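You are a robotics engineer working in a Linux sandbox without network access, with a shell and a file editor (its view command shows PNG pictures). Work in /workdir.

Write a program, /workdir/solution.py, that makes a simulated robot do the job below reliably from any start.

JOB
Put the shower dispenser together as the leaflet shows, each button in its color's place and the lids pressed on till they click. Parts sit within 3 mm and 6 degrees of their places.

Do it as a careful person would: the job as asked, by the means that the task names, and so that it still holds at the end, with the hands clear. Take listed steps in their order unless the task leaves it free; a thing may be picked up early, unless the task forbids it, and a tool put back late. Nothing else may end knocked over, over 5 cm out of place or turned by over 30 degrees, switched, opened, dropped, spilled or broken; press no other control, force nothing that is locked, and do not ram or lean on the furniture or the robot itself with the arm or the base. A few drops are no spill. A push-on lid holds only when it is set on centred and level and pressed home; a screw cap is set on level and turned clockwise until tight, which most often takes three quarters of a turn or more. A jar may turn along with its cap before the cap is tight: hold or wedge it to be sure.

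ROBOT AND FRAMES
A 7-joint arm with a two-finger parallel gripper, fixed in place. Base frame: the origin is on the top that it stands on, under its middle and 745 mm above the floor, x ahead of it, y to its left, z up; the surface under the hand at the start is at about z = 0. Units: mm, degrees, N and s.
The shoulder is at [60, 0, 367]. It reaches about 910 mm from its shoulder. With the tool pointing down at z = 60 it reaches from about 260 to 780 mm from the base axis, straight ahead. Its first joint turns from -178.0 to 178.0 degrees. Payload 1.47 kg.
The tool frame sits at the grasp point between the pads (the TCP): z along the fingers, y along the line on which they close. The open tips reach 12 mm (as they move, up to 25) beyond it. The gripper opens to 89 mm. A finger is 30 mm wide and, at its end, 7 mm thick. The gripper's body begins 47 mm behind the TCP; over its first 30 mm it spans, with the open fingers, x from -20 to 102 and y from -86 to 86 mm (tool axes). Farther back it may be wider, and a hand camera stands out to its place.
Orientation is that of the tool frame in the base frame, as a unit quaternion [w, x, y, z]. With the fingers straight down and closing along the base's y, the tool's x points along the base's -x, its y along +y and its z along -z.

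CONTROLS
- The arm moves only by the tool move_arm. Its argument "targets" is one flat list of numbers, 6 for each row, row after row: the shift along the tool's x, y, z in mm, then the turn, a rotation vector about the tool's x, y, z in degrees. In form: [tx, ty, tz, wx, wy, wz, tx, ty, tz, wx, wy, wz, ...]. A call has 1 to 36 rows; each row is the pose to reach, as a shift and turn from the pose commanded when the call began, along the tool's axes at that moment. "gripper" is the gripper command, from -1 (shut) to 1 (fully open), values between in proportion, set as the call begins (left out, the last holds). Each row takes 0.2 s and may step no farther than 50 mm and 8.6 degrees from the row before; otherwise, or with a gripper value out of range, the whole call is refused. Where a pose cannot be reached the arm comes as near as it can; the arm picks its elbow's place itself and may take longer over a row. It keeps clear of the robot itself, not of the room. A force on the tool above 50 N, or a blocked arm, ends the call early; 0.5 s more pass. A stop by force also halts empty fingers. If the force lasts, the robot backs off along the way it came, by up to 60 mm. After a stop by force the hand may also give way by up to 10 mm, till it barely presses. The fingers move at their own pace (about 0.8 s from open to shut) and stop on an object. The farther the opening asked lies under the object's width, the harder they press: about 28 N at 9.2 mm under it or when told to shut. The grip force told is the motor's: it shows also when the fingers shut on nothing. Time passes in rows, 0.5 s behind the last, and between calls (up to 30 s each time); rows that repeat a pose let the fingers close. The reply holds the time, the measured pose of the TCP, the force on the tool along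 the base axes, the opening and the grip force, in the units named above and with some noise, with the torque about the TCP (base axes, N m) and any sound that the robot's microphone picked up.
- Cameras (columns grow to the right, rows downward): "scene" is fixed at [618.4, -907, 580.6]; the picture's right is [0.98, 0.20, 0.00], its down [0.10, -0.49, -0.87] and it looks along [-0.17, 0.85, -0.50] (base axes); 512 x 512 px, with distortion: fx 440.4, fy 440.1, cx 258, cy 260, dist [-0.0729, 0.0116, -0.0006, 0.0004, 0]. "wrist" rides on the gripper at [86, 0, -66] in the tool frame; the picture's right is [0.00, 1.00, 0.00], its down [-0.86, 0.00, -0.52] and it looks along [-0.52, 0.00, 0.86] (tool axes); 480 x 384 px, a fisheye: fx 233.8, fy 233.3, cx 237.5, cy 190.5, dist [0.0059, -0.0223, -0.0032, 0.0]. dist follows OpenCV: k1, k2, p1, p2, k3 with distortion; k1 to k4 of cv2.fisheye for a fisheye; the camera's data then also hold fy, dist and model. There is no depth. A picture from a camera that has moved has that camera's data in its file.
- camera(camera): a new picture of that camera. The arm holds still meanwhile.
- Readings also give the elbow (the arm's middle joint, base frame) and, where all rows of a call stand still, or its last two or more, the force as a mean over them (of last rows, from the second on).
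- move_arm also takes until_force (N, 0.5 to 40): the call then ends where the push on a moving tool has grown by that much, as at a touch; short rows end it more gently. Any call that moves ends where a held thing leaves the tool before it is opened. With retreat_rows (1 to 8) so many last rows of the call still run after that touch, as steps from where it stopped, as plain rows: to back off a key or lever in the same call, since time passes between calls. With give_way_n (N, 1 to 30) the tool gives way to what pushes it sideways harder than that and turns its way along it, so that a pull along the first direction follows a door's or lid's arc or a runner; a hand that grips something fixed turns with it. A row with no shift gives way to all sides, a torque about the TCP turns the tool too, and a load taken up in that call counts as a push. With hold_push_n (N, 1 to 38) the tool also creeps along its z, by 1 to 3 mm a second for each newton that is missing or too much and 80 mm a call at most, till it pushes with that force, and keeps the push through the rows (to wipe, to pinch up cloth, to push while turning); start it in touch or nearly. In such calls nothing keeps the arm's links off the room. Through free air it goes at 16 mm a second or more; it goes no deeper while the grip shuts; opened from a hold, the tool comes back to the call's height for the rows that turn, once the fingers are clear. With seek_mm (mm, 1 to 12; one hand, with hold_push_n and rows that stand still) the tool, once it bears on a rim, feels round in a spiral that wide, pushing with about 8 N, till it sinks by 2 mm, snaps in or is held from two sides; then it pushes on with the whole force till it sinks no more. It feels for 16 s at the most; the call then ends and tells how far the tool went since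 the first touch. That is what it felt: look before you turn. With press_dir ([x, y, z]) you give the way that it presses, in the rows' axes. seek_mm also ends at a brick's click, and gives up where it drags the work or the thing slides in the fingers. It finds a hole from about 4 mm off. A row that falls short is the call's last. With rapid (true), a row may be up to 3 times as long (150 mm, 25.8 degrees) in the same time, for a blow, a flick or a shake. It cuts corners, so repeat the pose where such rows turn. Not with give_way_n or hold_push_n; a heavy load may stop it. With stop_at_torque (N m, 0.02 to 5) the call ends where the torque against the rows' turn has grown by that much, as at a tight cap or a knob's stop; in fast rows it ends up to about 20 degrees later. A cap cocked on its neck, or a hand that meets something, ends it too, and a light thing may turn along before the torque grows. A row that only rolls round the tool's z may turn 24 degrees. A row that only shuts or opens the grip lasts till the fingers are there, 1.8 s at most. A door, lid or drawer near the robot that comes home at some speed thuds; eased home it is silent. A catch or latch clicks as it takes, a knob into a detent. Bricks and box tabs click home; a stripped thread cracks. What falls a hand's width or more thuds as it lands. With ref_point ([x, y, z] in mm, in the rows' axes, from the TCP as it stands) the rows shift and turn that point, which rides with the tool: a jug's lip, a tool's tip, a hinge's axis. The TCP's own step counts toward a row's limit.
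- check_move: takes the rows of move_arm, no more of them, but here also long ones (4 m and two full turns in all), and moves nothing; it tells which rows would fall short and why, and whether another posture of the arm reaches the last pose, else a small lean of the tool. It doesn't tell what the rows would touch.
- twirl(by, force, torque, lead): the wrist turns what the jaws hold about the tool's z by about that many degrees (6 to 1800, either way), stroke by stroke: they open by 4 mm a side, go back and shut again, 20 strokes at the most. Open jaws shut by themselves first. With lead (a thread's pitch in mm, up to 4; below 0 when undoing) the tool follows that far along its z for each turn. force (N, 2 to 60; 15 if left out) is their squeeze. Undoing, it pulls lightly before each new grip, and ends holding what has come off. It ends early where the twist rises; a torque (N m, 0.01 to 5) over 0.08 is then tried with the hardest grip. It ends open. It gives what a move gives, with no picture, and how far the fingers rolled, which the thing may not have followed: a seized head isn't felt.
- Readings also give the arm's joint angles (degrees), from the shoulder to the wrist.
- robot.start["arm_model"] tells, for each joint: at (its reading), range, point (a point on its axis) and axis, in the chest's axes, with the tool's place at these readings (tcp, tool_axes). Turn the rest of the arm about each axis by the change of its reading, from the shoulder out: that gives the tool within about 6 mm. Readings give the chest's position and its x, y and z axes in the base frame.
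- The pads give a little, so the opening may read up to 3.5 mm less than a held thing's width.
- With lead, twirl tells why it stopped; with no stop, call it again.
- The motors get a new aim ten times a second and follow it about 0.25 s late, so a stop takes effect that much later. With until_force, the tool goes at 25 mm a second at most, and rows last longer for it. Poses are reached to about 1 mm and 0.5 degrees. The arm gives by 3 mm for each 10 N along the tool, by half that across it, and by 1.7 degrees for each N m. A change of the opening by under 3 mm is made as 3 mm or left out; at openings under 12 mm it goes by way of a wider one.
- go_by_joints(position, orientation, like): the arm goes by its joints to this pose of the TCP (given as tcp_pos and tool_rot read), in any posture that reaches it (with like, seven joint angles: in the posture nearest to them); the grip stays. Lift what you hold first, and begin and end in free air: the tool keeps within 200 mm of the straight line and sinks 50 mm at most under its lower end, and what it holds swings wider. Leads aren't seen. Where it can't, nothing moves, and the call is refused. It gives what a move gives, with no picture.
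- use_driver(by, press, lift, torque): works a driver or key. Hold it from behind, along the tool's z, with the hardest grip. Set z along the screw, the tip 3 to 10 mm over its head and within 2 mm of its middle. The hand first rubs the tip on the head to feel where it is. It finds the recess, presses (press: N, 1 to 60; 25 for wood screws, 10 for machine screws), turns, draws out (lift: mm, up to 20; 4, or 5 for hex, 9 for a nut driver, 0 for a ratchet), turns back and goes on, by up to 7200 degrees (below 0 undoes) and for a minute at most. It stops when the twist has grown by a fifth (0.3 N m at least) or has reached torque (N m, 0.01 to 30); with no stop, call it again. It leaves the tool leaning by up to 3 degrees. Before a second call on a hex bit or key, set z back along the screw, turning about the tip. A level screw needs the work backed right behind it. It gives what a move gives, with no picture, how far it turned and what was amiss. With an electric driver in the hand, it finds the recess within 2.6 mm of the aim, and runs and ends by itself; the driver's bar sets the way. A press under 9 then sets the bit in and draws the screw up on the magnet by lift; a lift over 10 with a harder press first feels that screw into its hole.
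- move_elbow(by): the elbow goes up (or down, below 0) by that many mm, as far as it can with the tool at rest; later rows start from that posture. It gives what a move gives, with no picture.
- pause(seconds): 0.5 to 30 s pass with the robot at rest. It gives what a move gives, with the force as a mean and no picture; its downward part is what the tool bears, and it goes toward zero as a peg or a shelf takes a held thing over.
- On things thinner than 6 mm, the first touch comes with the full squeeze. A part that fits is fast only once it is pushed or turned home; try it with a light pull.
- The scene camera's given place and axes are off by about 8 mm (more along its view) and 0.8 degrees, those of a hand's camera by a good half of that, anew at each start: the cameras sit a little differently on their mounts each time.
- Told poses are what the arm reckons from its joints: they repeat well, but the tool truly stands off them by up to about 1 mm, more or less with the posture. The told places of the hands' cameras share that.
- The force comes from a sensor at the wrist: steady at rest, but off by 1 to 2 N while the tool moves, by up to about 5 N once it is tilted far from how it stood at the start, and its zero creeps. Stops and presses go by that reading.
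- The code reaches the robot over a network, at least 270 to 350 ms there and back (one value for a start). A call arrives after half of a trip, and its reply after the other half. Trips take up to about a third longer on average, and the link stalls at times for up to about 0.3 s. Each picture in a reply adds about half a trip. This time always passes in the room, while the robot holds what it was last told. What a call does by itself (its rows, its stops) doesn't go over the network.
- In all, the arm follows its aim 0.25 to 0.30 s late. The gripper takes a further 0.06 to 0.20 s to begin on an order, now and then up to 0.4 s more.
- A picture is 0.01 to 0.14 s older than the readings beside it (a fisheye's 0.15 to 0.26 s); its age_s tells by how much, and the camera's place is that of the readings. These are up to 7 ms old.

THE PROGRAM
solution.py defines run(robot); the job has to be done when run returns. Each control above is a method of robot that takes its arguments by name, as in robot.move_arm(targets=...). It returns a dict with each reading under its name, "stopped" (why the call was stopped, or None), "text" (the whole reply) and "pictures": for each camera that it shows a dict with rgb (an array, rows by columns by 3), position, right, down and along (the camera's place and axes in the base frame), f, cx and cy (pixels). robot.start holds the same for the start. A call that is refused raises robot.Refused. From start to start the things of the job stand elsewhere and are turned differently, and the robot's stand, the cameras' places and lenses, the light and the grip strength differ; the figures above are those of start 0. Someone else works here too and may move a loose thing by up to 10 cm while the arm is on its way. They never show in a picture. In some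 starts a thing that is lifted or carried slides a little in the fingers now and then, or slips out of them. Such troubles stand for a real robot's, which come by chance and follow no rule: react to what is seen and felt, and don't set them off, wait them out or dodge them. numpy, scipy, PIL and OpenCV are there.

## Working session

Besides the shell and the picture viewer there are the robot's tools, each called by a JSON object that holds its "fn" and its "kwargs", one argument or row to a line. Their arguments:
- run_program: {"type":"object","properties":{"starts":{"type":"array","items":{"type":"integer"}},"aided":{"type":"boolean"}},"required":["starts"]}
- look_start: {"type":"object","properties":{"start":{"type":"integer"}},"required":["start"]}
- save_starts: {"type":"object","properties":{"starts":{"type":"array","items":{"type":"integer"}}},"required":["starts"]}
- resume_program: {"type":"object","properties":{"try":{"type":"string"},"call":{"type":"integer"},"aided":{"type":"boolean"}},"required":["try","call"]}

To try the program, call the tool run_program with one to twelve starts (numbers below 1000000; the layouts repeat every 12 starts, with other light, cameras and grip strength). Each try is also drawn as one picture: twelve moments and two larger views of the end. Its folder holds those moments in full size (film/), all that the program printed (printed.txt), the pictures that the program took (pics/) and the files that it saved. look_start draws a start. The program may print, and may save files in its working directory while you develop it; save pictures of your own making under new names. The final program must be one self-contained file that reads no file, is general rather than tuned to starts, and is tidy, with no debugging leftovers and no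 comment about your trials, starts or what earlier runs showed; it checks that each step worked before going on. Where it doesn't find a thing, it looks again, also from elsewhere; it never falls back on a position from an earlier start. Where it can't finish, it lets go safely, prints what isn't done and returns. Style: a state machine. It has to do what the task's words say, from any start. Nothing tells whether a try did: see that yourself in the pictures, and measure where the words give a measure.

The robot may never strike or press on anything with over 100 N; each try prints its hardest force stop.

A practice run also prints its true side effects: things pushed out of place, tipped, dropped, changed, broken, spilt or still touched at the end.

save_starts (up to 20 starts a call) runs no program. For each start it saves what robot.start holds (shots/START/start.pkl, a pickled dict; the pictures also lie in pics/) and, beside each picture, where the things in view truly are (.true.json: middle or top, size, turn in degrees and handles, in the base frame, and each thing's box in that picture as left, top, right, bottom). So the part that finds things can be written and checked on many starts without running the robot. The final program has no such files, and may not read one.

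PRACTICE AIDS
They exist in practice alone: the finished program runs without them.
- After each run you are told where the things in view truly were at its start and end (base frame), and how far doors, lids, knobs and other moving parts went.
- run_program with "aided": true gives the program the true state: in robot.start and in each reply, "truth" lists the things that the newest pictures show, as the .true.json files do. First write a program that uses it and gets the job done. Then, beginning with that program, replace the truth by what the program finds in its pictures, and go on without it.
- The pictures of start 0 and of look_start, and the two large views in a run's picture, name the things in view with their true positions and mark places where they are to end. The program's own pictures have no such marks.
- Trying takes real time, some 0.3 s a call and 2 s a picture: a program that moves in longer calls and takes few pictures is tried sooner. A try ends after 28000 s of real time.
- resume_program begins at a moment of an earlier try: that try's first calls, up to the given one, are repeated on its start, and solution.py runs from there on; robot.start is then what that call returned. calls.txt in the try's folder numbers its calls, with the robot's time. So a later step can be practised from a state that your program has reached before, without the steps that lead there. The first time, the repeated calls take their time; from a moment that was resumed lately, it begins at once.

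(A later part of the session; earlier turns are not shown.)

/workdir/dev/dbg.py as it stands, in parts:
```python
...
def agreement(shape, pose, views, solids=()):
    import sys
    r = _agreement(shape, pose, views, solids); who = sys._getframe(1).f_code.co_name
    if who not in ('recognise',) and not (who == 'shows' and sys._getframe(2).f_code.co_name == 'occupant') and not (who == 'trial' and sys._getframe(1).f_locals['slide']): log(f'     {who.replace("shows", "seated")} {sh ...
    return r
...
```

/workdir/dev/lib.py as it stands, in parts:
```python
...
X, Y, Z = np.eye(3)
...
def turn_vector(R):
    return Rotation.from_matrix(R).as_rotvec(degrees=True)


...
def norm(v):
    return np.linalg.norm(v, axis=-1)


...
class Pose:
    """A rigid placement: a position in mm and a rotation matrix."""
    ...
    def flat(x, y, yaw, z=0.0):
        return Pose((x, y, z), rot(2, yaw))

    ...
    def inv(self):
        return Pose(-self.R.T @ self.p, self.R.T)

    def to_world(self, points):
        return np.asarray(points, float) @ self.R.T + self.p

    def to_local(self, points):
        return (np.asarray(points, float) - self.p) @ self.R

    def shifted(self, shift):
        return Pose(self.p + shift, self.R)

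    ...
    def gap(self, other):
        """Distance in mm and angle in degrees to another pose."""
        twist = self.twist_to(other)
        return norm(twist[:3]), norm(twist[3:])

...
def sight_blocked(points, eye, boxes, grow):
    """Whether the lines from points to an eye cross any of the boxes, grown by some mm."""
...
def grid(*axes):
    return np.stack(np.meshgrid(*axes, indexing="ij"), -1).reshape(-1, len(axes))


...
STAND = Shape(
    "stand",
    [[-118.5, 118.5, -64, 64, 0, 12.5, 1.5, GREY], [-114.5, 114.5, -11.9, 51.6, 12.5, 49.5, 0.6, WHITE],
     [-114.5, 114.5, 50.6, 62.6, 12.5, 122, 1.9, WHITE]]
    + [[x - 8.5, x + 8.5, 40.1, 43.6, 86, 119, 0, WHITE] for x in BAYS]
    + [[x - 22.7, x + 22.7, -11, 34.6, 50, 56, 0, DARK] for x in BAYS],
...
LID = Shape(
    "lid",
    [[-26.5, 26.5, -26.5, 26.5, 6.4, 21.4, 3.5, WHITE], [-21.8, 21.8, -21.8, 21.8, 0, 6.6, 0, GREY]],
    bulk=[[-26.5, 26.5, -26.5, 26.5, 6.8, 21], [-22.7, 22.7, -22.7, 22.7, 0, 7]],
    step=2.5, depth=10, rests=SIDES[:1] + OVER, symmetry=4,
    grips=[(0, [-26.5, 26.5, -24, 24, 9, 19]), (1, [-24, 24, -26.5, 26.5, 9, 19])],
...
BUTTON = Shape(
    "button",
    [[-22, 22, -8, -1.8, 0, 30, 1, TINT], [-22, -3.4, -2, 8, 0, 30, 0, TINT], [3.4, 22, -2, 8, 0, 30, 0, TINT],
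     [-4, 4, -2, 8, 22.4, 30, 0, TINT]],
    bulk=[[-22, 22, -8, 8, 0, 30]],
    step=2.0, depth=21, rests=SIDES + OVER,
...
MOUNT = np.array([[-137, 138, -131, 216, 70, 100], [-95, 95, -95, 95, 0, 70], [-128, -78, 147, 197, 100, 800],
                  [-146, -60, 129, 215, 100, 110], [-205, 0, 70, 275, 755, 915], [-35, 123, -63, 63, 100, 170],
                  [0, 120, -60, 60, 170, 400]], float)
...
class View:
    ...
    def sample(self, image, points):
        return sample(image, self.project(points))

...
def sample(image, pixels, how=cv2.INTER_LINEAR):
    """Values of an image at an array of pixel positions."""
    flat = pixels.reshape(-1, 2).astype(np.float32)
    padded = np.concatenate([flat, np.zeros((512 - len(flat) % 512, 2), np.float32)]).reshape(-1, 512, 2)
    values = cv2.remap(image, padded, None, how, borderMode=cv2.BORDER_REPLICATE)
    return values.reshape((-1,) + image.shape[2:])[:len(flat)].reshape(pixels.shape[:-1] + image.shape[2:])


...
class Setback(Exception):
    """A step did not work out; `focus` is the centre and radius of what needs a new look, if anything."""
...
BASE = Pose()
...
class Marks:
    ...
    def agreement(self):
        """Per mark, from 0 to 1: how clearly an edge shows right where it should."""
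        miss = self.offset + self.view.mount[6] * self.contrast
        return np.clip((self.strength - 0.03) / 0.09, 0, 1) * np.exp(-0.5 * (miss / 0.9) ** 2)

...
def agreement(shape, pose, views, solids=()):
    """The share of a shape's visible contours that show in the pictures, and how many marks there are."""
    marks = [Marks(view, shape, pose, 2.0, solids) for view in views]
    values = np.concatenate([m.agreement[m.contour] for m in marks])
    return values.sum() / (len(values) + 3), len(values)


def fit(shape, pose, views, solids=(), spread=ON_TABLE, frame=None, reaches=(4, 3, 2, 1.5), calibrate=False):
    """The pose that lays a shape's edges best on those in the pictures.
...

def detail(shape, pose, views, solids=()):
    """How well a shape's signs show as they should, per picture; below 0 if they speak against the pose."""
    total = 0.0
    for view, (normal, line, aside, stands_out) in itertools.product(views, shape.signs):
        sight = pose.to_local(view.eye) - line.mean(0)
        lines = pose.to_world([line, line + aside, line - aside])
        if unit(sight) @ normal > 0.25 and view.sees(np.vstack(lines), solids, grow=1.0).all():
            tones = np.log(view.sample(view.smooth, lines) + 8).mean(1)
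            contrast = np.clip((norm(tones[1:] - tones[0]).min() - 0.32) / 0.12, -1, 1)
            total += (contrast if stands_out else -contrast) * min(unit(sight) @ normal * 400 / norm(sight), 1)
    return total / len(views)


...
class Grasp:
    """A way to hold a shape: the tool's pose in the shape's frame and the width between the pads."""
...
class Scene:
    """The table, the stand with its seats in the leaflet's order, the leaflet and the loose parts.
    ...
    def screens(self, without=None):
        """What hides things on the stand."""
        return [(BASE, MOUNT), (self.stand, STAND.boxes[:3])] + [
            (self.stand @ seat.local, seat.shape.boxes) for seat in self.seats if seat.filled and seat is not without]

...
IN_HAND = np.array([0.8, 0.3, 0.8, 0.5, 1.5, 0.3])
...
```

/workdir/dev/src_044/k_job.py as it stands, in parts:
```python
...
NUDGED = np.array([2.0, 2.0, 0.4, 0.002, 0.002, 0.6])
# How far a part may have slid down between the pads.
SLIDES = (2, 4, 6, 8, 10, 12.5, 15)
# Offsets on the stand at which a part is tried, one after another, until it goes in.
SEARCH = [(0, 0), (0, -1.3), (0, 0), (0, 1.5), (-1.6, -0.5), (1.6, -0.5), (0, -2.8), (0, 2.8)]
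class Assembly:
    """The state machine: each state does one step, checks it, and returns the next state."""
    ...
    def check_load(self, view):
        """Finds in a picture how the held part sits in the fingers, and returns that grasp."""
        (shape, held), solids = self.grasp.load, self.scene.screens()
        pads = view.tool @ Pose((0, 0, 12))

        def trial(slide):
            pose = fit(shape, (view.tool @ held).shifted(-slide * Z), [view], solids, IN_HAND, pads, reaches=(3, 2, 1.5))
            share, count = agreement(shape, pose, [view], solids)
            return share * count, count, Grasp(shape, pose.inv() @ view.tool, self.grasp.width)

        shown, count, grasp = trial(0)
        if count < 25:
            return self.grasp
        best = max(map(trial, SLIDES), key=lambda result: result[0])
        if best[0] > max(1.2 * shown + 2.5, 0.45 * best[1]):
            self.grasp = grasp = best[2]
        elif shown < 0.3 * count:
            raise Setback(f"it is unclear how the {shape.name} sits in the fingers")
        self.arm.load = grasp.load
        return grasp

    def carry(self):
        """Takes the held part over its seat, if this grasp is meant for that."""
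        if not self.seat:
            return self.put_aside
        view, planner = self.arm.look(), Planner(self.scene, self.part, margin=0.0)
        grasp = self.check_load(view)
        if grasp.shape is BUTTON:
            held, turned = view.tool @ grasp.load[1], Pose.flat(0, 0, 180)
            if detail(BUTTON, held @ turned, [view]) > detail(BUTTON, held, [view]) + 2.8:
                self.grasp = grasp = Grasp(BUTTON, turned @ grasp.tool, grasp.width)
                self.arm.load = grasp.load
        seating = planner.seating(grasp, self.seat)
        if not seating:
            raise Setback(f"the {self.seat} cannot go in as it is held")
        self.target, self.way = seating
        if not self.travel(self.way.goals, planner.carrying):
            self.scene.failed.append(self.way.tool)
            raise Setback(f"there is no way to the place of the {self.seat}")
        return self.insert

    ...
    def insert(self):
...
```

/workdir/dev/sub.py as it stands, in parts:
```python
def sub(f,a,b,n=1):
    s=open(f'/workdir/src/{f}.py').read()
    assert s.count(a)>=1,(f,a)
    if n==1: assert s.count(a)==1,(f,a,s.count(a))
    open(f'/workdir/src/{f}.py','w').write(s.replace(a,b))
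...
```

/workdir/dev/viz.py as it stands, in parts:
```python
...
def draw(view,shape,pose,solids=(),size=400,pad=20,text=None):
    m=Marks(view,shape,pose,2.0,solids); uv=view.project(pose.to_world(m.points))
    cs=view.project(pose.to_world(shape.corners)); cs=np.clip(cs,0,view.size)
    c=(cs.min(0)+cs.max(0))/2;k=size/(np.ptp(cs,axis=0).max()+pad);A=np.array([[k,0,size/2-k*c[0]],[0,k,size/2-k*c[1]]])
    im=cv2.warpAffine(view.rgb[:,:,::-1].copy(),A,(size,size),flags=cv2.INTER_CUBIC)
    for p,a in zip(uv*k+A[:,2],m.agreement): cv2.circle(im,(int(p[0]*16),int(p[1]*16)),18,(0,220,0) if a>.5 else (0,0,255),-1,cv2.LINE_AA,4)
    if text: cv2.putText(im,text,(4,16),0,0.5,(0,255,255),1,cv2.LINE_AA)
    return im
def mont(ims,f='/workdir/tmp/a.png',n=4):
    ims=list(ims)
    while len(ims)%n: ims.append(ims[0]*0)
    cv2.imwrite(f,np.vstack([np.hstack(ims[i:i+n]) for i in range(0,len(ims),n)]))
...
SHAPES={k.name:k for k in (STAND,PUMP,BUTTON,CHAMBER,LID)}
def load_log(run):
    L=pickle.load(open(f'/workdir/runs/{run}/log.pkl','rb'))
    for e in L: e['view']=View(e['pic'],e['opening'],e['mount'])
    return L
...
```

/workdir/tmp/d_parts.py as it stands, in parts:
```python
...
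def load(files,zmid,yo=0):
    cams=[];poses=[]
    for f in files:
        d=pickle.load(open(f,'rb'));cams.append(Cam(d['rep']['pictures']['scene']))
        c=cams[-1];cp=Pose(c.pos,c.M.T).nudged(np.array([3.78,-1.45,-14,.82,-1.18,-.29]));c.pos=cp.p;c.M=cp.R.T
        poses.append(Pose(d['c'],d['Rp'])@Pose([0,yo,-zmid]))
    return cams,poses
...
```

View /workdir/tmp/a.png

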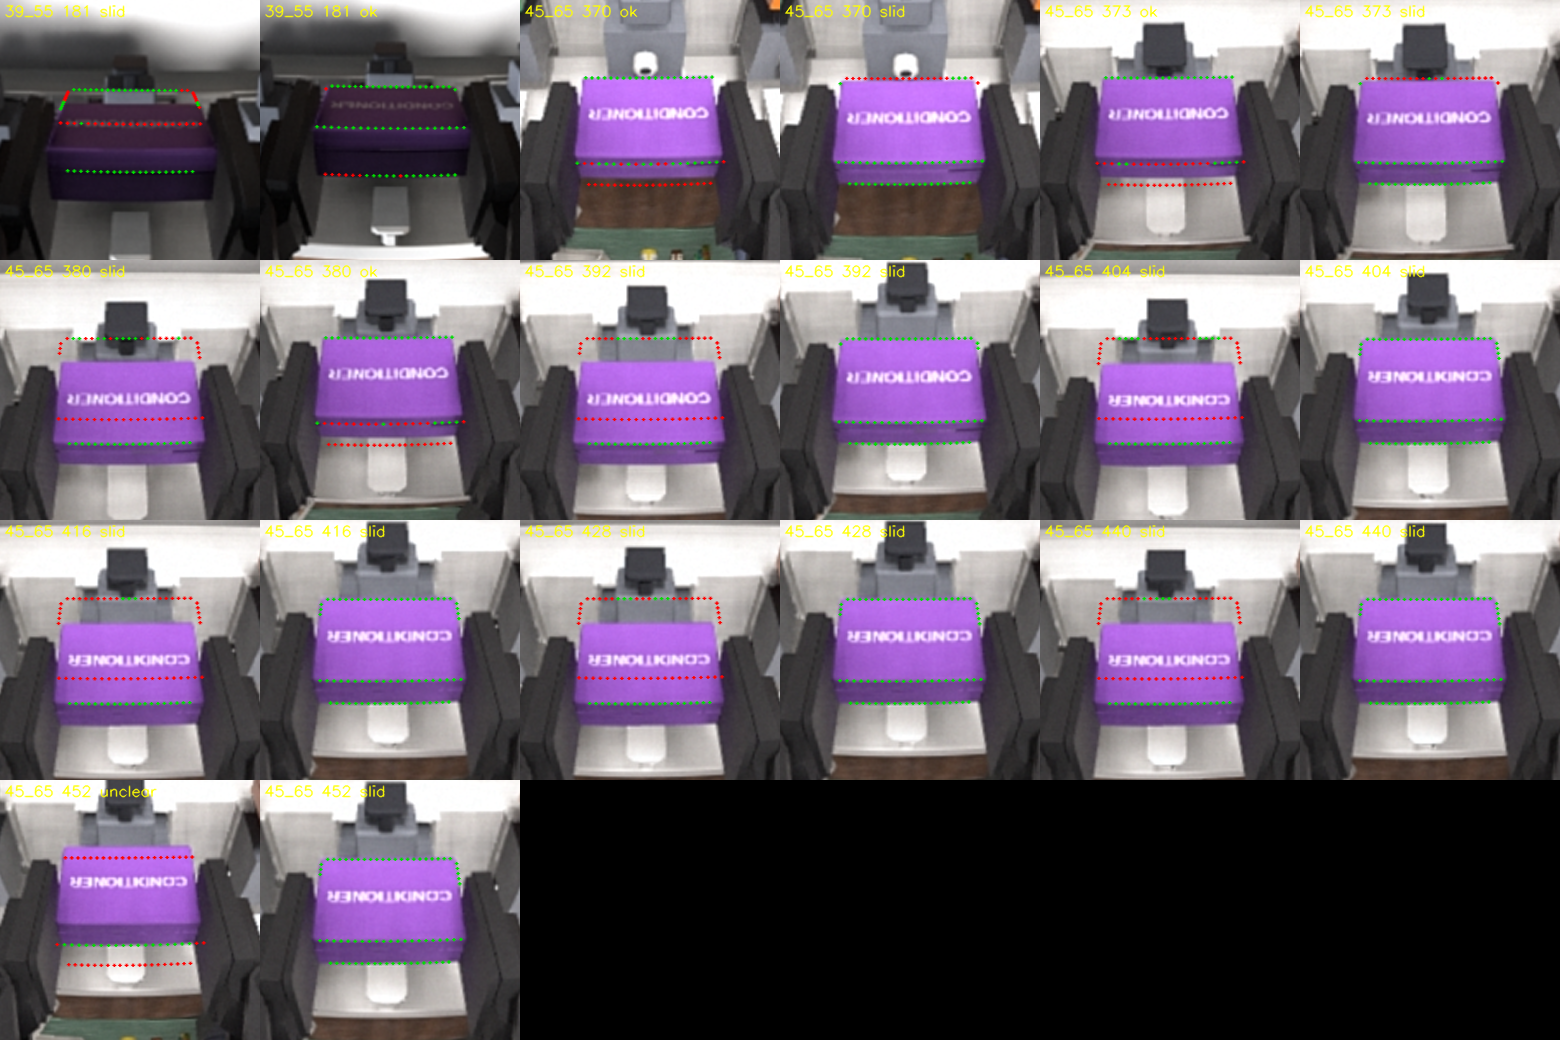

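```bash
cd /workdir/dev && cat > t80.py <<'EOF'
from viz import *
O=sum([pickle.load(open(f'/workdir/tmp/t78_{k}.pkl','rb')) for k in (0,1)],[])
for run,k,n,R in O:
    if (run,n) in (('045_start65',370),('045_start65',373),('045_start65',380),('045_start65',392)):
        e=load_log(run)[k]; v=e['view']; pads=v.tool@Pose((0,0,12)); solids=[(BASE,MOUNT),(Pose(*e['stand']),STAND.boxes[:3])]
        print(n,'gravity',(-Z@v.tool.R))
        for r in sorted(R,key=lambda r:-r[2]*r[3]*np.clip(.5+r[4],.5,1))[:4]:
            p=Pose(*r[5:]); s=f'  {r[0]} {r[1]} {r[2]:.2f}/{r[3]} c{r[4]:.2f} {v.tool.to_local(p.p)}'
            for it in range(2):
                p=fit(BUTTON,p,[v],solids,IN_HAND,pads,reaches=(3,2,1.5)); a=agreement(BUTTON,p,[v],solids); s+=f' -> {a[0]:.2f}/{a[1]} {v.tool.to_local(p.p)}'
            print(s, turn_vector(v.tool.R.T@p.R@Pose(*R[0][5:]).R.T@v.tool.R))
EOF
python3 t80.py
```

```text
370 gravity [0.26 0.   0.96]
  -40 6 0.63/43 c0.88 [ 1.39  0.04 36.12] -> 0.79/44 [ 0.53 -0.   36.6 ] -> 0.87/44 [-0.17 -0.07 37.1 ] [-0.04 -0.29  0.03]
  -40 2 0.54/41 c0.87 [ 4.51  0.02 33.82] -> 0.54/41 [ 4.47  0.03 33.91] -> 0.54/41 [ 4.38  0.04 33.98] [-0.11  1.15  0.03]
  -40 4 0.52/42 c0.87 [ 3.36  0.03 34.73] -> 0.53/41 [ 3.52  0.04 34.63] -> 0.54/41 [ 3.63  0.05 34.55] [-0.12  1.05  0.03]
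  0 2 0.52/41 c0.86 [ 5.45  0.02 33.17] -> 0.52/41 [ 5.38  0.04 33.25] -> 0.52/41 [ 5.29  0.04 33.32] [-0.12  1.36  0.03]
373 gravity [ 0.25 -0.    0.97]
  -40 6 0.61/43 c0.97 [ 1.53  0.02 36.16] -> 0.72/44 [ 0.87 -0.   36.56] -> 0.86/44 [ 0.06 -0.07 37.1 ] [-0.04 -0.03  0.02]
  40 2 0.55/41 c0.93 [ 6.9   0.02 32.28] -> 0.55/41 [ 7.06  0.05 32.22] -> 0.55/41 [ 7.12  0.06 32.19] [-0.16  2.09  0.04]
  0 2 0.52/41 c0.93 [ 5.64  0.02 33.18] -> 0.53/41 [ 5.71  0.04 33.19] -> 0.53/41 [ 5.73  0.05 33.19] [-0.14  1.74  0.03]
  -40 4 0.48/42 c0.95 [ 3.28  0.02 34.91] -> 0.48/42 [ 3.31  0.04 34.93] -> 0.48/42 [ 3.29  0.05 34.95] [-0.14  1.16  0.04]
380 gravity [0.26 0.   0.97]
  -40 6 0.56/43 c0.97 [ 1.66  0.07 36.08] -> 0.59/43 [ 1.42  0.07 36.24] -> 0.71/44 [ 0.7   0.03 36.66] [-0.11  0.4   0.04]
  40 2 0.58/41 c0.93 [ 6.85  0.04 32.29] -> 0.59/41 [ 6.96  0.06 32.27] -> 0.59/41 [ 7.    0.07 32.26] [-0.16  2.2   0.04]
  0 2 0.55/41 c0.93 [ 5.67  0.04 33.15] -> 0.56/41 [ 5.73  0.06 33.16] -> 0.56/41 [ 5.73  0.07 33.18] [-0.15  1.89  0.04]
  -40 4 0.51/42 c0.95 [ 3.3   0.04 34.89] -> 0.52/42 [ 3.34  0.06 34.9 ] -> 0.54/41 [ 3.33  0.07 34.91] [-0.14  1.34  0.03]
392 gravity [0.26 0.   0.97]
  -40 8 0.87/44 c0.97 [-0.36 -0.01 37.49] -> 0.91/44 [-0.78 -0.08 37.79] -> 0.92/45 [-0.97 -0.15 37.97] [-0.01  0.17  0.04]
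  -40 6 0.55/43 c0.97 [ 1.69  0.07 36.07] -> 0.57/43 [ 1.61  0.09 36.14] -> 0.58/43 [ 1.48  0.09 36.24] [-0.12  0.83  0.03]
  0 10 0.54/48 c0.25 [ 6.49  0.05 40.56] -> 0.55/48 [ 6.31  0.06 40.67] -> 0.56/48 [ 6.19  0.07 40.76] [-0.06 -0.51  0.02]
  0 0 0.46/41 c0.85 [ 4.4   0.01 31.19] -> 0.46/41 [ 4.36  0.01 31.21] -> 0.46/41 [ 4.35  0.02 31.22] [-0.04 -0.12  0.01]
```

```bash
cd /workdir/dev && cat > t81.py <<'EOF'
from viz import *
import os,re,sys
def fills(view, pose):
    rays = view.tool.to_world(grid(np.linspace(-110, 40, 100), [-7, 7], [65]))
    inside, near = (sight_blocked(pose.to_local(rays), pose.to_local(view.eye), BUTTON.bulk, grow) for grow in (0, 4))
    vivid = view.sample(view.vivid, rays)
    return vivid[inside].sum()/(inside.sum()+1) - vivid[near & ~inside].sum()/((near & ~inside).sum()+1)
out=[]
runs=[r for r in sorted(os.listdir('../runs')) if r[:3] in ('034','039','044','045')][int(sys.argv[1])::2]
for run in runs:
    L=load_log(run)
    for k,e in enumerate(L):
        if not e['load'] or e['where'][0] not in('carry','sight_seat'): continue
        j=k
        while L[j-1]['load']: j-=1
        shape=SHAPES[e['load'][0]]
        v=e['view']; held=Pose(*L[j]['load'][1]); cur=Pose(*e['load'][1])
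        if held.gap(cur)[1]>90: held=held@Pose.flat(0,0,180)
        sc=Scene(); sc.stand=Pose(*e['stand'])
        for s,f in zip(sc.seats,e['filled']): s.filled=f
        pads=v.tool@Pose((0,0,12)); solids=sc.screens()
        def trial(tag,start):
            p=fit(shape,start,[v],solids,IN_HAND,pads,reaches=(3,2,1.5)); s,c=agreement(shape,p,[v],solids)
            return (tag,s,c,np.clip(.5+fills(v,p),.5,1) if shape is BUTTON else 1,p.p,p.R)
        f=lambda r:r[1]*r[2]*r[3]
        R0=trial(0,v.tool@held)
        G=[trial(s,(v.tool@held).shifted(-s*Z)) for s in (2,4,6,8,10,12.5,15,17.5,20,22.5,25) if s<=max(15,shape.depth)]
        W=[trial(tuple(s[[0,2]]),(v.tool@held).shifted(v.tool.R@s)) for s in grid([-6,-3,3,6],[0],[0,3,6,9,12])] if f(R0)<0.65*R0[2] else []
        Rf=[]
        for S in (G,G+W):
            b=max(S,key=f); Rf.append(trial(b[0],Pose(*b[4:])))
        out.append((run,k,e['n'],shape.name,R0,G,W,Rf))
pickle.dump(out,open(f'/workdir/tmp/t81_{sys.argv[1]}.pkl','wb'))
EOF
export OMP_NUM_THREADS=1; time (python3 t81.py 0 & python3 t81.py 1; wait)
cat > t82.py <<'EOF'
from viz import *
O=sum([pickle.load(open(f'/workdir/tmp/t81_{k}.pkl','rb')) for k in (0,1)],[])
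f=lambda r:r[1]*r[2]*r[3]; g=lambda r:r[1]*r[2]
def old(R0,G,W,Rf):
    if R0[2]<25: return 'few',R0
    b=max([r for r in G if r[0]<=15],key=g)
    if g(b)>max(1.2*g(R0)+2.5,.45*b[2]): return 'slid',b
    return ('unclear' if g(R0)<.3*R0[2] else 'ok'),R0
def new(R0,G,W,Rf):
    if R0[2]<25: return 'few',R0
    b=Rf[1]
    if f(b)>max(1.2*f(R0)+2.5,.45*b[2]): return 'slid',b
    return ('unclear' if f(R0)<.3*R0[2] else 'ok'),R0
ims=[]
for name in ('pump','button','chamber','lid'):
    print(name,sum(o[3]==name for o in O),np.percentile([o[4][1]*o[4][3] for o in O if o[3]==name and o[4][2]>=25],[0,2,5,10,25,50]),'few',sum(o[3]==name and o[4][2]<25 for o in O))
for run,k,n,name,*R in O:
    a,b=old(*R),new(*R)
    d=norm(a[1][4]-b[1][4])
    if a[0]!=b[0] or d>1:
        print(run,n,name,f'first {R[0][1]:.2f}/{R[0][2]}',*[f'| {x[0]} {x[1][0]} {x[1][1]:.2f}/{x[1][2]} c{x[1][3]:.2f}' for x in (a,b)], f'd {d:.1f}')
        if name!='button':
            v=load_log(run)[k]['view']
            ims+=[draw(v,SHAPES[name],Pose(*x[1][4:]),size=260,pad=60,text=f'{run[1:3]}_{run[-2:]} {n} {x[0]}') for x in (a,b)]
if ims: mont(ims,n=6)
EOF
python3 t82.py
```

```text
pump 232 [0.42 0.49 0.65 0.71 0.74 0.8 ] few 0
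button 245 [0.   0.02 0.46 0.69 0.82 0.87] few 0
chamber 209 [0.23 0.37 0.57 0.65 0.73 0.8 ] few 0
lid 201 [0.05 0.24 0.52 0.6  0.7  0.78] few 0
034_start49 346 chamber first 0.41/100 | slid 15 0.48/119 c1.00 | slid 22.5 0.73/119 c1.00 d 8.5
034_start49 348 chamber first 0.36/100 | ok 0 0.36/100 c1.00 | slid 22.5 0.75/118 c1.00 d 23.8
034_start49 351 chamber first 0.39/100 | ok 0 0.39/100 c1.00 | slid 25 0.73/119 c1.00 d 23.7
034_start49 438 chamber first 0.57/56 | ok 0 0.57/56 c1.00 | slid 25 0.81/57 c1.00 d 25.8
034_start49 571 lid first 0.38/46 | slid 2 0.64/46 c1.00 | slid (np.int64(-3), np.int64(6)) 0.69/46 c1.00 d 4.8
034_start49 574 lid first 0.35/46 | slid 2 0.65/46 c1.00 | slid (np.int64(6), np.int64(6)) 0.64/50 c1.00 d 5.1
039_start51 546 lid first 0.63/46 | ok 0 0.63/46 c1.00 | slid (np.int64(3), np.int64(0)) 0.82/48 c1.00 d 1.6
039_start55 181 button first 0.68/43 | slid 15 0.66/58 c0.71 | ok 0 0.68/43 c1.00 d 15.5
039_start55 684 lid first 0.56/46 | ok 0 0.56/46 c1.00 | slid (np.int64(3), np.int64(0)) 0.76/48 c1.00 d 2.3
044_start61 461 chamber first 0.32/95 | slid 15 0.46/107 c1.00 | slid 20 0.50/109 c1.00 d 4.4
044_start61 473 chamber first 0.26/95 | unclear 0 0.26/95 c1.00 | slid 25 0.47/115 c1.00 d 26.1
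045_start65 370 button first 0.46/41 | ok 0 0.46/41 c1.00 | slid (np.int64(-6), np.int64(9)) 0.91/45 c1.00 d 9.2
045_start65 373 button first 0.46/41 | ok 0 0.46/41 c1.00 | slid (np.int64(-6), np.int64(9)) 0.91/45 c1.00 d 9.2
045_start65 380 button first 0.47/41 | slid 10 0.59/48 c0.75 | slid (np.int64(-6), np.int64(9)) 0.91/46 c1.00 d 8.3
045_start65 392 button first 0.46/41 | slid 10 0.54/48 c0.75 | slid (np.int64(-6), np.int64(9)) 0.91/46 c1.00 d 8.2
045_start65 404 button first 0.01/41 | slid 12.5 0.51/51 c0.71 | slid (np.int64(-6), np.int64(12)) 0.89/49 c1.00 d 9.5
045_start65 416 button first 0.00/41 | slid 12.5 0.46/51 c0.68 | slid (np.int64(-6), np.int64(12)) 0.90/49 c1.00 d 9.5
045_start65 428 button first 0.01/41 | slid 12.5 0.49/51 c0.68 | slid (np.int64(-6), np.int64(12)) 0.90/49 c1.00 d 9.1
045_start65 440 button first 0.01/41 | slid 12.5 0.47/51 c0.68 | slid (np.int64(-6), np.int64(12)) 0.89/49 c1.00 d 9.5
045_start65 452 button first 0.02/41 | unclear 0 0.02/41 c0.98 | slid (np.int64(-6), np.int64(12)) 0.89/49 c1.00 d 12.7
045_start65 743 lid first 0.49/46 | ok 0 0.49/46 c1.00 | slid (np.int64(3), np.int64(0)) 0.67/48 c1.00 d 1.7
045_start65 753 lid first 0.50/46 | ok 0 0.50/46 c1.00 | slid (np.int64(3), np.int64(0)) 0.71/48 c1.00 d 2.0
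034_start44 48 pump first 0.42/124 | slid 10 0.60/124 c1.00 | slid (np.int64(3), np.int64(6)) 0.84/123 c1.00 d 2.3
044_start60 174 pump first 0.49/122 | slid 4 0.71/122 c1.00 | slid (np.int64(3), np.int64(3)) 0.88/124 c1.00 d 1.5
real	1m14.431s
user	2m14.769s
sys	0m1.637s
```

View /workdir/tmp/a.png

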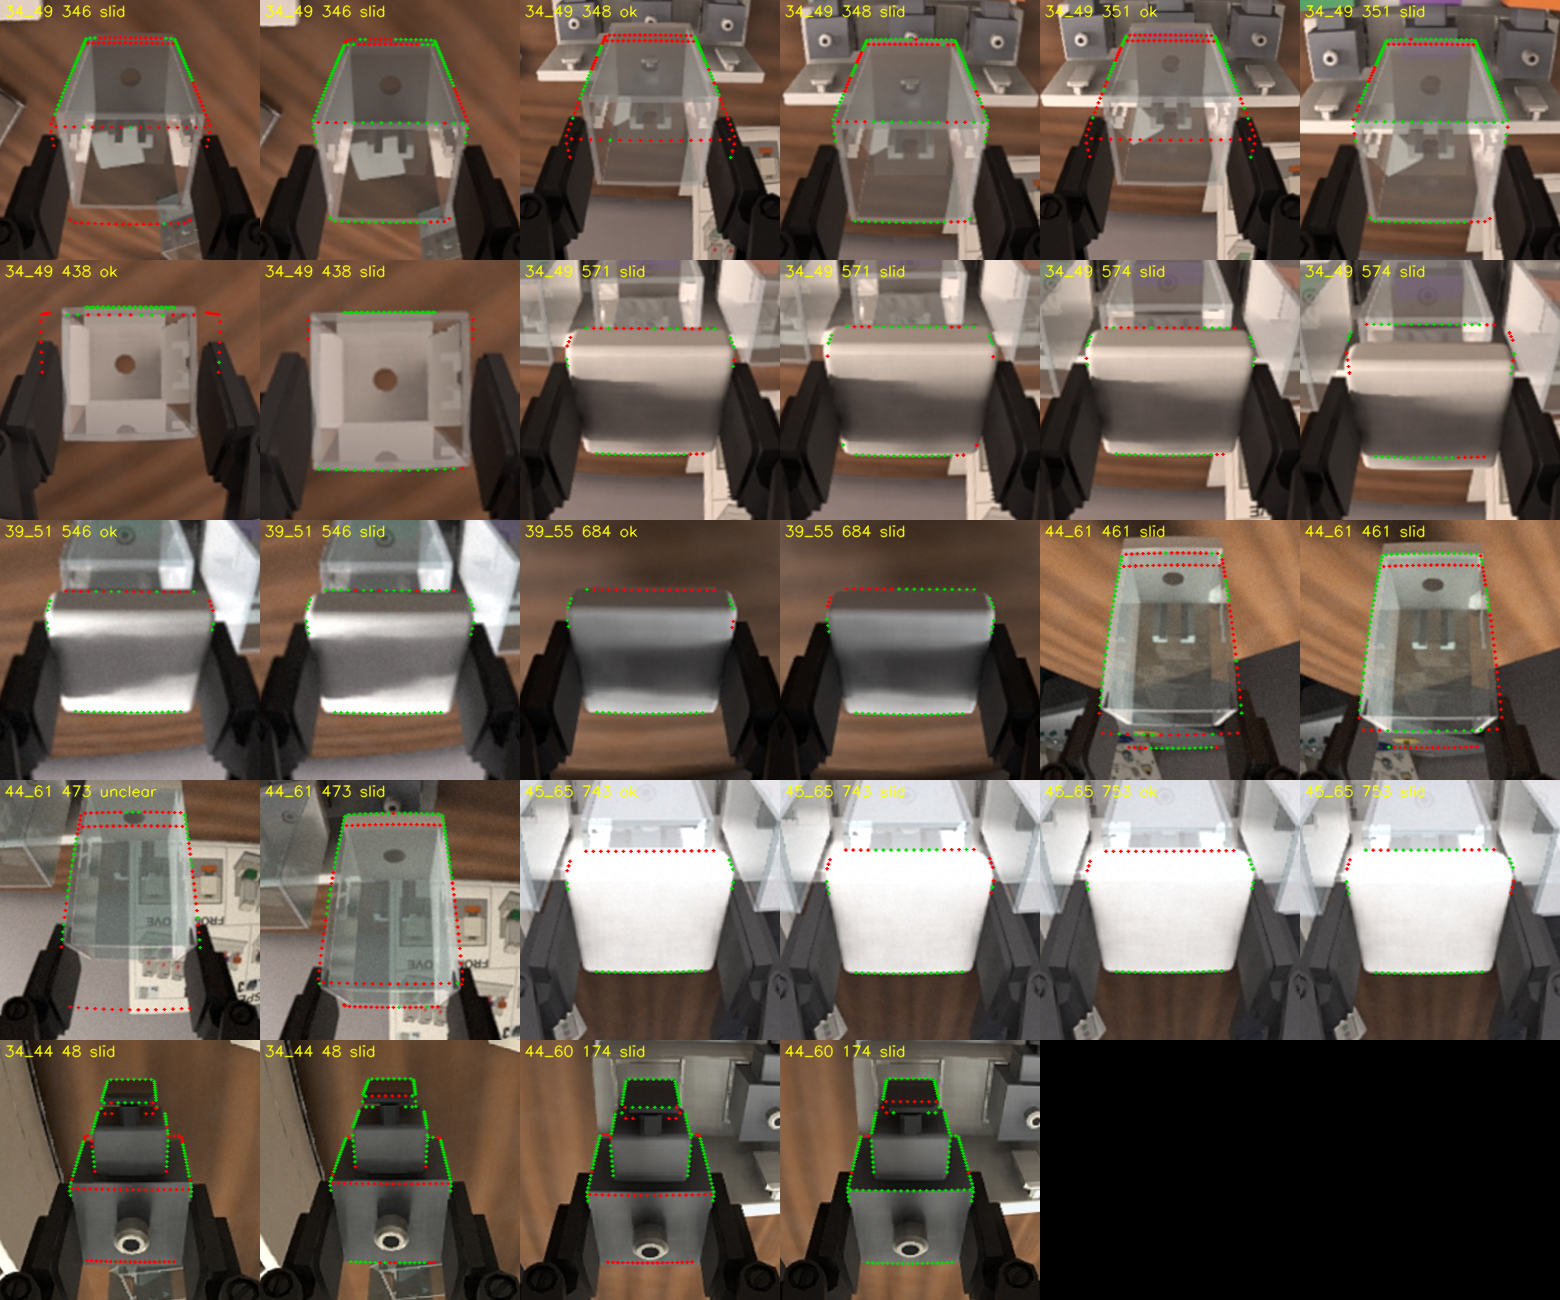

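```bash
cd /workdir && cp -r src dev/src_045b && python3 - <<'EOF'
import sys; sys.path.insert(0,'dev')
from sub import *
sub('k_job','''# How far a part may have slid down between the pads.
SLIDES = (2, 4, 6, 8, 10, 12.5, 15)
''','''# Shifts along the tool's axes by which a part may have slid aslant between the pads.
ASLANT = grid([-6, -3, 3, 6], [0], [0, 3, 6, 9, 12])
''')
a=open('src/k_job.py').read()
i=a.index('        pads = view.tool @ Pose((0, 0, 12))'); j=a.index('    def carry(self):')
a=a[:i]+'''        pads, expected = view.tool @ Pose((0, 0, 12)), view.tool @ held

        def trial(start):
            pose = fit(shape, start, [view], solids, IN_HAND, pads, reaches=(3, 2, 1.5))
            share, count = agreement(shape, pose, [view], solids)
            return share * count * (colour_match(pose, view) if shape is BUTTON else 1), count, pose

        shown, count, pose = trial(expected)
        if count < 25:
            return self.grasp
        slides = [-down * Z for down in np.arange(2, max(shape.depth, 15), 2)]
        if shown < 0.65 * count and shape is not LID:
            slides += list(ASLANT @ view.tool.R.T)
        best = max((trial(expected.shifted(slide)) for slide in slides), key=lambda result: result[0])
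        if best[0] > max(1.2 * shown + 2.5, 0.45 * best[1]):
            self.grasp = grasp = Grasp(shape, trial(best[2])[2].inv() @ view.tool, self.grasp.width)
        elif shown >= 0.3 * count:
            grasp = Grasp(shape, pose.inv() @ view.tool, self.grasp.width)
        else:
            raise Setback(f"it is unclear how the {shape.name} sits in the fingers")
        self.arm.load = grasp.load
        return grasp

'''+a[j:]
open('src/k_job.py','w').write(a)
sub('h_find','''def detail(shape, pose, views, solids=()):''','''def colour_match(pose, view):
    """From 0.5 to 1: how well the colour that shows between the fingers ends where a held button's outline does."""
    strip = view.tool.to_world(grid(np.linspace(-110, 40, 100), [-7, 7], [65]))
    inside, near = (sight_blocked(pose.to_local(strip), pose.to_local(view.eye), BUTTON.bulk, grow) for grow in (0, 4))
    vivid = view.sample(view.vivid, strip)
    within, beyond = (vivid[where].sum() / (where.sum() + 1) for where in (inside, near & ~inside))
    return np.clip(0.5 + within - beyond, 0.5, 1)


def detail(shape, pose, views, solids=()):''')
EOF
python3 - <<'EOF'
p='/workdir/dev/dbg.py'; a=open(p).read()
a=a.replace("not (who == 'trial' and sys._getframe(1).f_locals['slide'])","not (who == 'trial' and sys._getframe(2).f_code.co_name == '<genexpr>')")
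open(p,'w').write(a)
EOF
./build.sh dev/dbg.py && cd dev && cat > t83.py <<'EOF'
from viz import *
import os,sys,types
from collections import Counter
C=Counter()
for run in [r for r in sorted(os.listdir('../runs')) if r[:3] in ('034','039','044','045')][int(sys.argv[1])::2]:
    L=load_log(run); job=Assembly.__new__(Assembly); job.arm=types.SimpleNamespace()
    for k,e in enumerate(L):
        if not e['load'] or e['where'][0] not in('carry','sight_seat'): continue
        shape=SHAPES[e['load'][0]]; cur=Pose(*e['load'][1])
        if not L[k-1]['load']: job.grasp=Grasp(shape,cur.inv(),40)
        if job.grasp.load[1].gap(cur)[1]>90: job.grasp=Grasp(shape,Pose.flat(0,0,180)@job.grasp.tool,40)
        sc=job.scene=Scene(); sc.stand=Pose(*e['stand'])
        for s,f in zip(sc.seats,e['filled']): s.filled=f
        g=job.grasp; t=time.time()
        try: r=job.check_load(e['view'])
        except Setback as s: print(run,e['n'],s); continue
        C[shape.name]+=1; C['t']=max(C['t'],time.time()-t)
        if job.grasp is not g: print(run,e['n'],shape.name,'slid',r.load[1].p-g.load[1].p,f"{agreement(shape,e['view'].tool@r.load[1],[e['view']],sc.screens())[0]:.2f}")
print(C)
EOF
export OMP_NUM_THREADS=1; (python3 t83.py 0 > ../tmp/o0 & python3 t83.py 1 > ../tmp/o1; wait); cat ../tmp/o0 ../tmp/o1
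```

```text
034_start45 380 chamber slid [-0.12  0.24  4.8 ] 0.62
034_start45 517 lid slid [0.31 0.13 4.68] 0.65
034_start45 589 lid slid [ 0.06 -0.01  5.64] 0.73
034_start49 346 chamber slid [ 1.04  0.32 23.84] 0.73
034_start49 438 chamber slid [-11.91  -0.62  23.81] 0.83
034_start49 571 lid slid [0.23 0.03 2.16] 0.67
039_start51 168 pump slid [-1.48  0.08  4.8 ] 0.66
039_start51 400 chamber slid [-0.01  0.    4.71] 0.75
039_start51 584 lid slid [ 0.79 -0.03  2.48] 0.82
044_start61 323 button slid [-0.24 -0.45  6.34] 0.88
044_start61 461 chamber slid [12.31 -0.87 15.47] 0.50
044_start61 470 chamber slid [10.47  0.17 12.92] 0.54
045_start65 370 button slid [-6.11 -0.16  7.04] 0.91
045_start65 404 button slid [ 1.6  -0.16  3.25] 0.92
Counter({'button': 137, 'pump': 113, 'lid': 111, 'chamber': 109, 't': 0.5012912750244141})
034_start44 48 pump slid [-0.82  0.37  8.35] 0.84
034_start44 270 button slid [-2.33  0.13  3.4 ] 0.84
034_start44 387 chamber slid [-1.21  0.2   7.02] 0.84
039_start52 329 button slid [0.51 0.03 9.4 ] 0.94
044_start58 387 chamber slid [-2.33 -0.39  1.41] 0.69
044_start60 174 pump slid [-0.96 -0.06  3.26] 0.88
044_start60 217 button slid [-0.33  0.02  5.07] 0.92
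044_start60 504 lid slid [ 0.42 -0.05  4.58] 0.86
Counter({'pump': 119, 'button': 108, 'chamber': 100, 'lid': 90, 't': 0.4971637725830078})
```

{"fn": "run_program", "kwargs": {
  "starts": [69,70,71,72,73,74]
}}

```text
start 69: the program ran to its end; ended at 1172 s after 323 calls; force stops 0; side effects: none; picture: runs/046_start69/film.png
truly, at the start (base frame, mm): dispenser stand middle [338.0, 213.0, 61.0], turned -86.0 degrees; pump middle [159.0, 208.0, 21.0], turned 11.0 degrees; orange button middle [-14.0, 229.0, 15.0], turned 179.0 degrees; soap chamber middle [540.0, 50.0, 45.0], turned -144.0 degrees; pump middle [45.0, 277.0, 21.0], turned 176.0 degrees; purple button middle [144.0, 287.0, 15.0], turned -11.0 degrees; soap chamber middle [575.0, 458.0, 45.0], turned -94.0 degrees; pump middle [-79.0, 288.0, 21.0], turned 171.0 degrees; green button middle [196.0, 370.0, 15.0], turned 79.0 degrees; soap chamber middle [534.0, 300.0, 45.0], turned -53.0 degrees; chamber lid middle [374.0, 414.0, 11.0], turned -8.0 degrees; chamber lid middle [718.0, 281.0, 11.0], turned -10.0 degrees; chamber lid middle [798.0, 388.0, 11.0], turned -35.0 degrees; leaflet middle [91.0, 534.0, 133.0], turned 1.0 degrees
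truly, at the end (base frame, mm): dispenser stand middle [338.0, 213.0, 61.0], turned -86.0 degrees; pump middle [70.0, 178.0, 21.0], turned 51.0 degrees; soap chamber middle [540.0, 50.0, 45.0], turned -144.0 degrees; pump middle [331.0, 291.0, 71.0], turned -86.0 degrees; purple button middle [144.0, 287.0, 15.0], turned -11.0 degrees; soap chamber middle [575.0, 458.0, 45.0], turned -94.0 degrees; pump middle [337.0, 213.0, 71.0], turned -85.0 degrees; green button middle [196.0, 370.0, 15.0], turned 79.0 degrees; soap chamber middle [534.0, 300.0, 45.0], turned -53.0 degrees; chamber lid middle [374.0, 414.0, 11.0], turned -8.0 degrees; chamber lid middle [718.0, 281.0, 11.0], turned -10.0 degrees; chamber lid middle [798.0, 388.0, 11.0], turned -35.0 degrees
Setback: the pump is not where it was seen.
Setback: no pump was found within reach.
Setback: no pump was found within reach.
Setback: no pump was found within reach.
Not done: right pump, left button, middle button, right button, left chamber, middle chamber, right chamber, left lid, middle lid, right lid.

start 70: the program ran to its end; ended at 1119 s after 616 calls; force stops 0; side effects: none; picture: runs/046_start70/film.png
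truly, at the start (base frame, mm): dispenser stand middle [284.0, 245.0, 61.0], turned 2.0 degrees; pump middle [-112.0, 392.0, 21.0], turned -119.0 degrees; orange button middle [-99.0, 265.0, 15.0], turned -64.0 degrees; soap chamber middle [285.0, 408.0, 45.0], turned 151.0 degrees; pump middle [172.0, 373.0, 21.0], turned 155.0 degrees; purple button middle [340.0, 106.0, 15.0], turned 118.0 degrees; soap chamber middle [497.0, 280.0, 45.0], turned -154.0 degrees; pump middle [32.0, 295.0, 21.0], turned 55.0 degrees; green button middle [-161.0, 180.0, 15.0], turned 66.0 degrees; soap chamber middle [583.0, 251.0, 45.0], turned 10.0 degrees; chamber lid middle [551.0, 460.0, 11.0], turned -75.0 degrees; chamber lid middle [736.0, 289.0, 11.0], turned 155.0 degrees; chamber lid middle [449.0, 447.0, 11.0], turned 108.0 degrees; leaflet middle [-34.0, 540.0, 133.0], turned 0.0 degrees
truly, at the end (base frame, mm): dispenser stand middle [284.0, 246.0, 61.0], turned 2.0 degrees; pump middle [206.0, 242.0, 71.0], turned 2.0 degrees; orange button middle [207.0, 209.0, 72.0], turned 2.0 degrees; soap chamber middle [362.0, 265.0, 129.0], turned 1.0 degrees; pump middle [362.0, 246.0, 71.0], turned 2.0 degrees; purple button middle [285.0, 210.0, 72.0], turned 2.0 degrees; soap chamber middle [284.0, 263.0, 129.0], turned 1.0 degrees; pump middle [284.0, 244.0, 71.0], turned 2.0 degrees; green button middle [363.0, 213.0, 72.0], turned 2.0 degrees; soap chamber middle [206.0, 261.0, 129.0], turned 2.0 degrees; chamber lid middle [284.0, 258.0, 178.0], turned -89.0 degrees; chamber lid middle [206.0, 256.0, 178.0], turned 92.0 degrees; chamber lid middle [362.0, 260.0, 178.0], turned 91.0 degrees
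The dispenser is put together.

start 71: the program ran to its end; ended at 1102 s after 632 calls; force stops 0; side effects: none; picture: runs/046_start71/film.png
truly, at the start (base frame, mm): dispenser stand middle [34.0, 496.0, 61.0], turned -38.0 degrees; orange button middle [-138.0, 309.0, 15.0], turned -15.0 degrees; soap chamber middle [38.0, 701.0, 45.0], turned -120.0 degrees; pump middle [-64.0, 252.0, 21.0], turned 167.0 degrees; purple button middle [-96.0, 419.0, 15.0], turned -33.0 degrees; soap chamber middle [448.0, 493.0, 45.0], turned -79.0 degrees; pump middle [-28.0, 363.0, 21.0], turned -121.0 degrees; green button middle [-262.0, 166.0, 15.0], turned -151.0 degrees; soap chamber middle [427.0, 604.0, 45.0], turned -102.0 degrees; chamber lid middle [243.0, 398.0, 11.0], turned -90.0 degrees; chamber lid middle [154.0, 640.0, 11.0], turned -84.0 degrees; chamber lid middle [241.0, 722.0, 11.0], turned -25.0 degrees
truly, at the end (base frame, mm): dispenser stand middle [34.0, 496.0, 61.0], turned -38.0 degrees; pump middle [95.0, 447.0, 71.0], turned -38.0 degrees; orange button middle [-49.0, 516.0, 72.0], turned -38.0 degrees; soap chamber middle [45.0, 510.0, 129.0], turned -37.0 degrees; pump middle [33.0, 495.0, 71.0], turned -38.0 degrees; purple button middle [12.0, 468.0, 72.0], turned -38.0 degrees; soap chamber middle [106.0, 462.0, 129.0], turned -38.0 degrees; pump middle [-29.0, 542.0, 71.0], turned -38.0 degrees; green button middle [74.0, 420.0, 72.0], turned -38.0 degrees; soap chamber middle [-18.0, 557.0, 129.0], turned -37.0 degrees; chamber lid middle [103.0, 458.0, 178.0], turned -38.0 degrees; chamber lid middle [42.0, 506.0, 178.0], turned 53.0 degrees; chamber lid middle [-21.0, 553.0, 178.0], turned 143.0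 degrees
The dispenser is put together.

start 72: the program ran to its end; ended at 1015 s after 614 calls; force stops 0; side effects: none; picture: runs/046_start72/film.png
truly, at the start (base frame, mm): dispenser stand middle [370.0, -154.0, 61.0], turned -135.0 degrees; pump middle [166.0, 87.0, 21.0], turned 149.0 degrees; orange button middle [184.0, 224.0, 15.0], turned -41.0 degrees; soap chamber middle [575.0, -181.0, 45.0], turned -52.0 degrees; pump middle [489.0, 175.0, 21.0], turned -90.0 degrees; purple button middle [541.0, -54.0, 15.0], turned -73.0 degrees; soap chamber middle [375.0, 34.0, 45.0], turned 143.0 degrees; pump middle [106.0, 272.0, 21.0], turned 122.0 degrees; green button middle [472.0, 70.0, 15.0], turned -26.0 degrees; soap chamber middle [782.0, -226.0, 45.0], turned 35.0 degrees; chamber lid middle [596.0, -329.0, 11.0], turned 35.0 degrees; chamber lid middle [757.0, -58.0, 11.0], turned 113.0 degrees; chamber lid middle [462.0, -289.0, 11.0], turned 172.0 degrees; leaflet middle [306.0, 442.0, 133.0], turned -46.0 degrees
truly, at the end (base frame, mm): dispenser stand middle [370.0, -154.0, 61.0], turned -135.0 degrees; pump middle [424.0, -98.0, 71.0], turned -135.0 degrees; orange button middle [401.0, -74.0, 72.0], turned -135.0 degrees; soap chamber middle [327.0, -221.0, 129.0], turned -135.0 degrees; pump middle [369.0, -153.0, 71.0], turned -135.0 degrees; purple button middle [346.0, -129.0, 72.0], turned -135.0 degrees; soap chamber middle [438.0, -111.0, 129.0], turned -135.0 degrees; pump middle [314.0, -207.0, 71.0], turned -135.0 degrees; green button middle [290.0, -183.0, 72.0], turned -135.0 degrees; soap chamber middle [383.0, -166.0, 129.0], turned -135.0 degrees; chamber lid middle [379.0, -162.0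, 178.0], turned 135.0 degrees; chamber lid middle [324.0, -217.0, 178.0], turned -45.0 degrees; chamber lid middle [435.0, -107.0, 178.0], turned 45.0 degrees
The dispenser is put together.

start 73: the program ran to its end; ended at 1016 s after 612 calls; force stops 0; side effects: none; picture: runs/046_start73/film.png
truly, at the start (base frame, mm): dispenser stand middle [351.0, 242.0, 61.0], turned 3.0 degrees; pump middle [376.0, 81.0, 21.0], turned 63.0 degrees; soap chamber middle [502.0, 438.0, 45.0], turned -139.0 degrees; pump middle [275.0, 375.0, 21.0], turned 68.0 degrees; purple button middle [-44.0, 391.0, 15.0], turned 151.0 degrees; soap chamber middle [716.0, 312.0, 45.0], turned -109.0 degrees; pump middle [91.0, 237.0, 21.0], turned 63.0 degrees; green button middle [38.0, 381.0, 15.0], turned -24.0 degrees; soap chamber middle [829.0, 157.0, 45.0], turned -127.0 degrees; chamber lid middle [572.0, 342.0, 11.0], turned -37.0 degrees; chamber lid middle [390.0, 410.0, 11.0], turned -142.0 degrees; chamber lid middle [494.0, 88.0, 11.0], turned -162.0 degrees
truly, at the end (base frame, mm): dispenser stand middle [351.0, 242.0, 61.0], turned 3.0 degrees; pump middle [351.0, 241.0, 71.0], turned 3.0 degrees; orange button middle [275.0, 203.0, 72.0], turned 3.0 degrees; soap chamber middle [350.0, 260.0, 129.0], turned 3.0 degrees; pump middle [429.0, 244.0, 71.0], turned 3.0 degrees; purple button middle [353.0, 208.0, 72.0], turned 3.0 degrees; soap chamber middle [428.0, 263.0, 129.0], turned 3.0 degrees; pump middle [273.0, 237.0, 71.0], turned 3.0 degrees; green button middle [431.0, 211.0, 72.0], turned 3.0 degrees; soap chamber middle [272.0, 256.0, 129.0], turned 3.0 degrees; chamber lid middle [272.0, 251.0, 178.0], turned -177.0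 degrees; chamber lid middle [351.0, 255.0, 178.0], turned 3.0 degrees; chamber lid middle [429.0, 258.0, 178.0], turned 3.0 degrees
Setback: the button is not where it was seen.
The dispenser is put together.

start 74: the program ran to its end; ended at 1100 s after 614 calls; force stops 0; side effects: none; picture: runs/046_start74/film.png
truly, at the start (base frame, mm): dispenser stand middle [289.0, -389.0, 61.0], turned -173.0 degrees; pump middle [76.0, -215.0, 21.0], turned -52.0 degrees; orange button middle [252.0, 33.0, 15.0], turned -93.0 degrees; soap chamber middle [332.0, -539.0, 45.0], turned -173.0 degrees; pump middle [221.0, -256.0, 21.0], turned 120.0 degrees; purple button middle [112.0, -365.0, 15.0], turned 88.0 degrees; soap chamber middle [384.0, -639.0, 45.0], turned -178.0 degrees; pump middle [203.0, -136.0, 21.0], turned 10.0 degrees; green button middle [183.0, -4.0, 15.0], turned -87.0 degrees; soap chamber middle [280.0, -767.0, 45.0], turned -27.0 degrees; chamber lid middle [-6.0, -394.0, 11.0], turned 164.0 degrees; chamber lid middle [216.0, -532.0, 11.0], turned -80.0 degrees; chamber lid middle [199.0, -691.0, 11.0], turned -3.0 degrees
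truly, at the end (base frame, mm): dispenser stand middle [289.0, -389.0, 61.0], turned -173.0 degrees; pump middle [212.0, -397.0, 71.0], turned -173.0 degrees; orange button middle [363.0, -345.0, 72.0], turned -173.0 degrees; soap chamber middle [369.0, -396.0, 129.0], turned -173.0 degrees; pump middle [367.0, -378.0, 71.0], turned -173.0 degrees; purple button middle [285.0, -354.0, 72.0], turned -173.0 degrees; soap chamber middle [214.0, -416.0, 129.0], turned -173.0 degrees; pump middle [290.0, -388.0, 71.0], turned -173.0 degrees; green button middle [207.0, -364.0, 72.0], turned -173.0 degrees; soap chamber middle [292.0, -407.0, 129.0], turned -173.0 degrees; chamber lid middle [291.0, -402.0, 178.0], turned 97.0 degrees; chamber lid middle [369.0, -392.0, 178.0], turned 97.0 degrees; chamber lid middle [214.0, -411.0, 178.0], turned -83.0 degrees
Setback: the chamber is not where it was seen.
The dispenser is put together.
```

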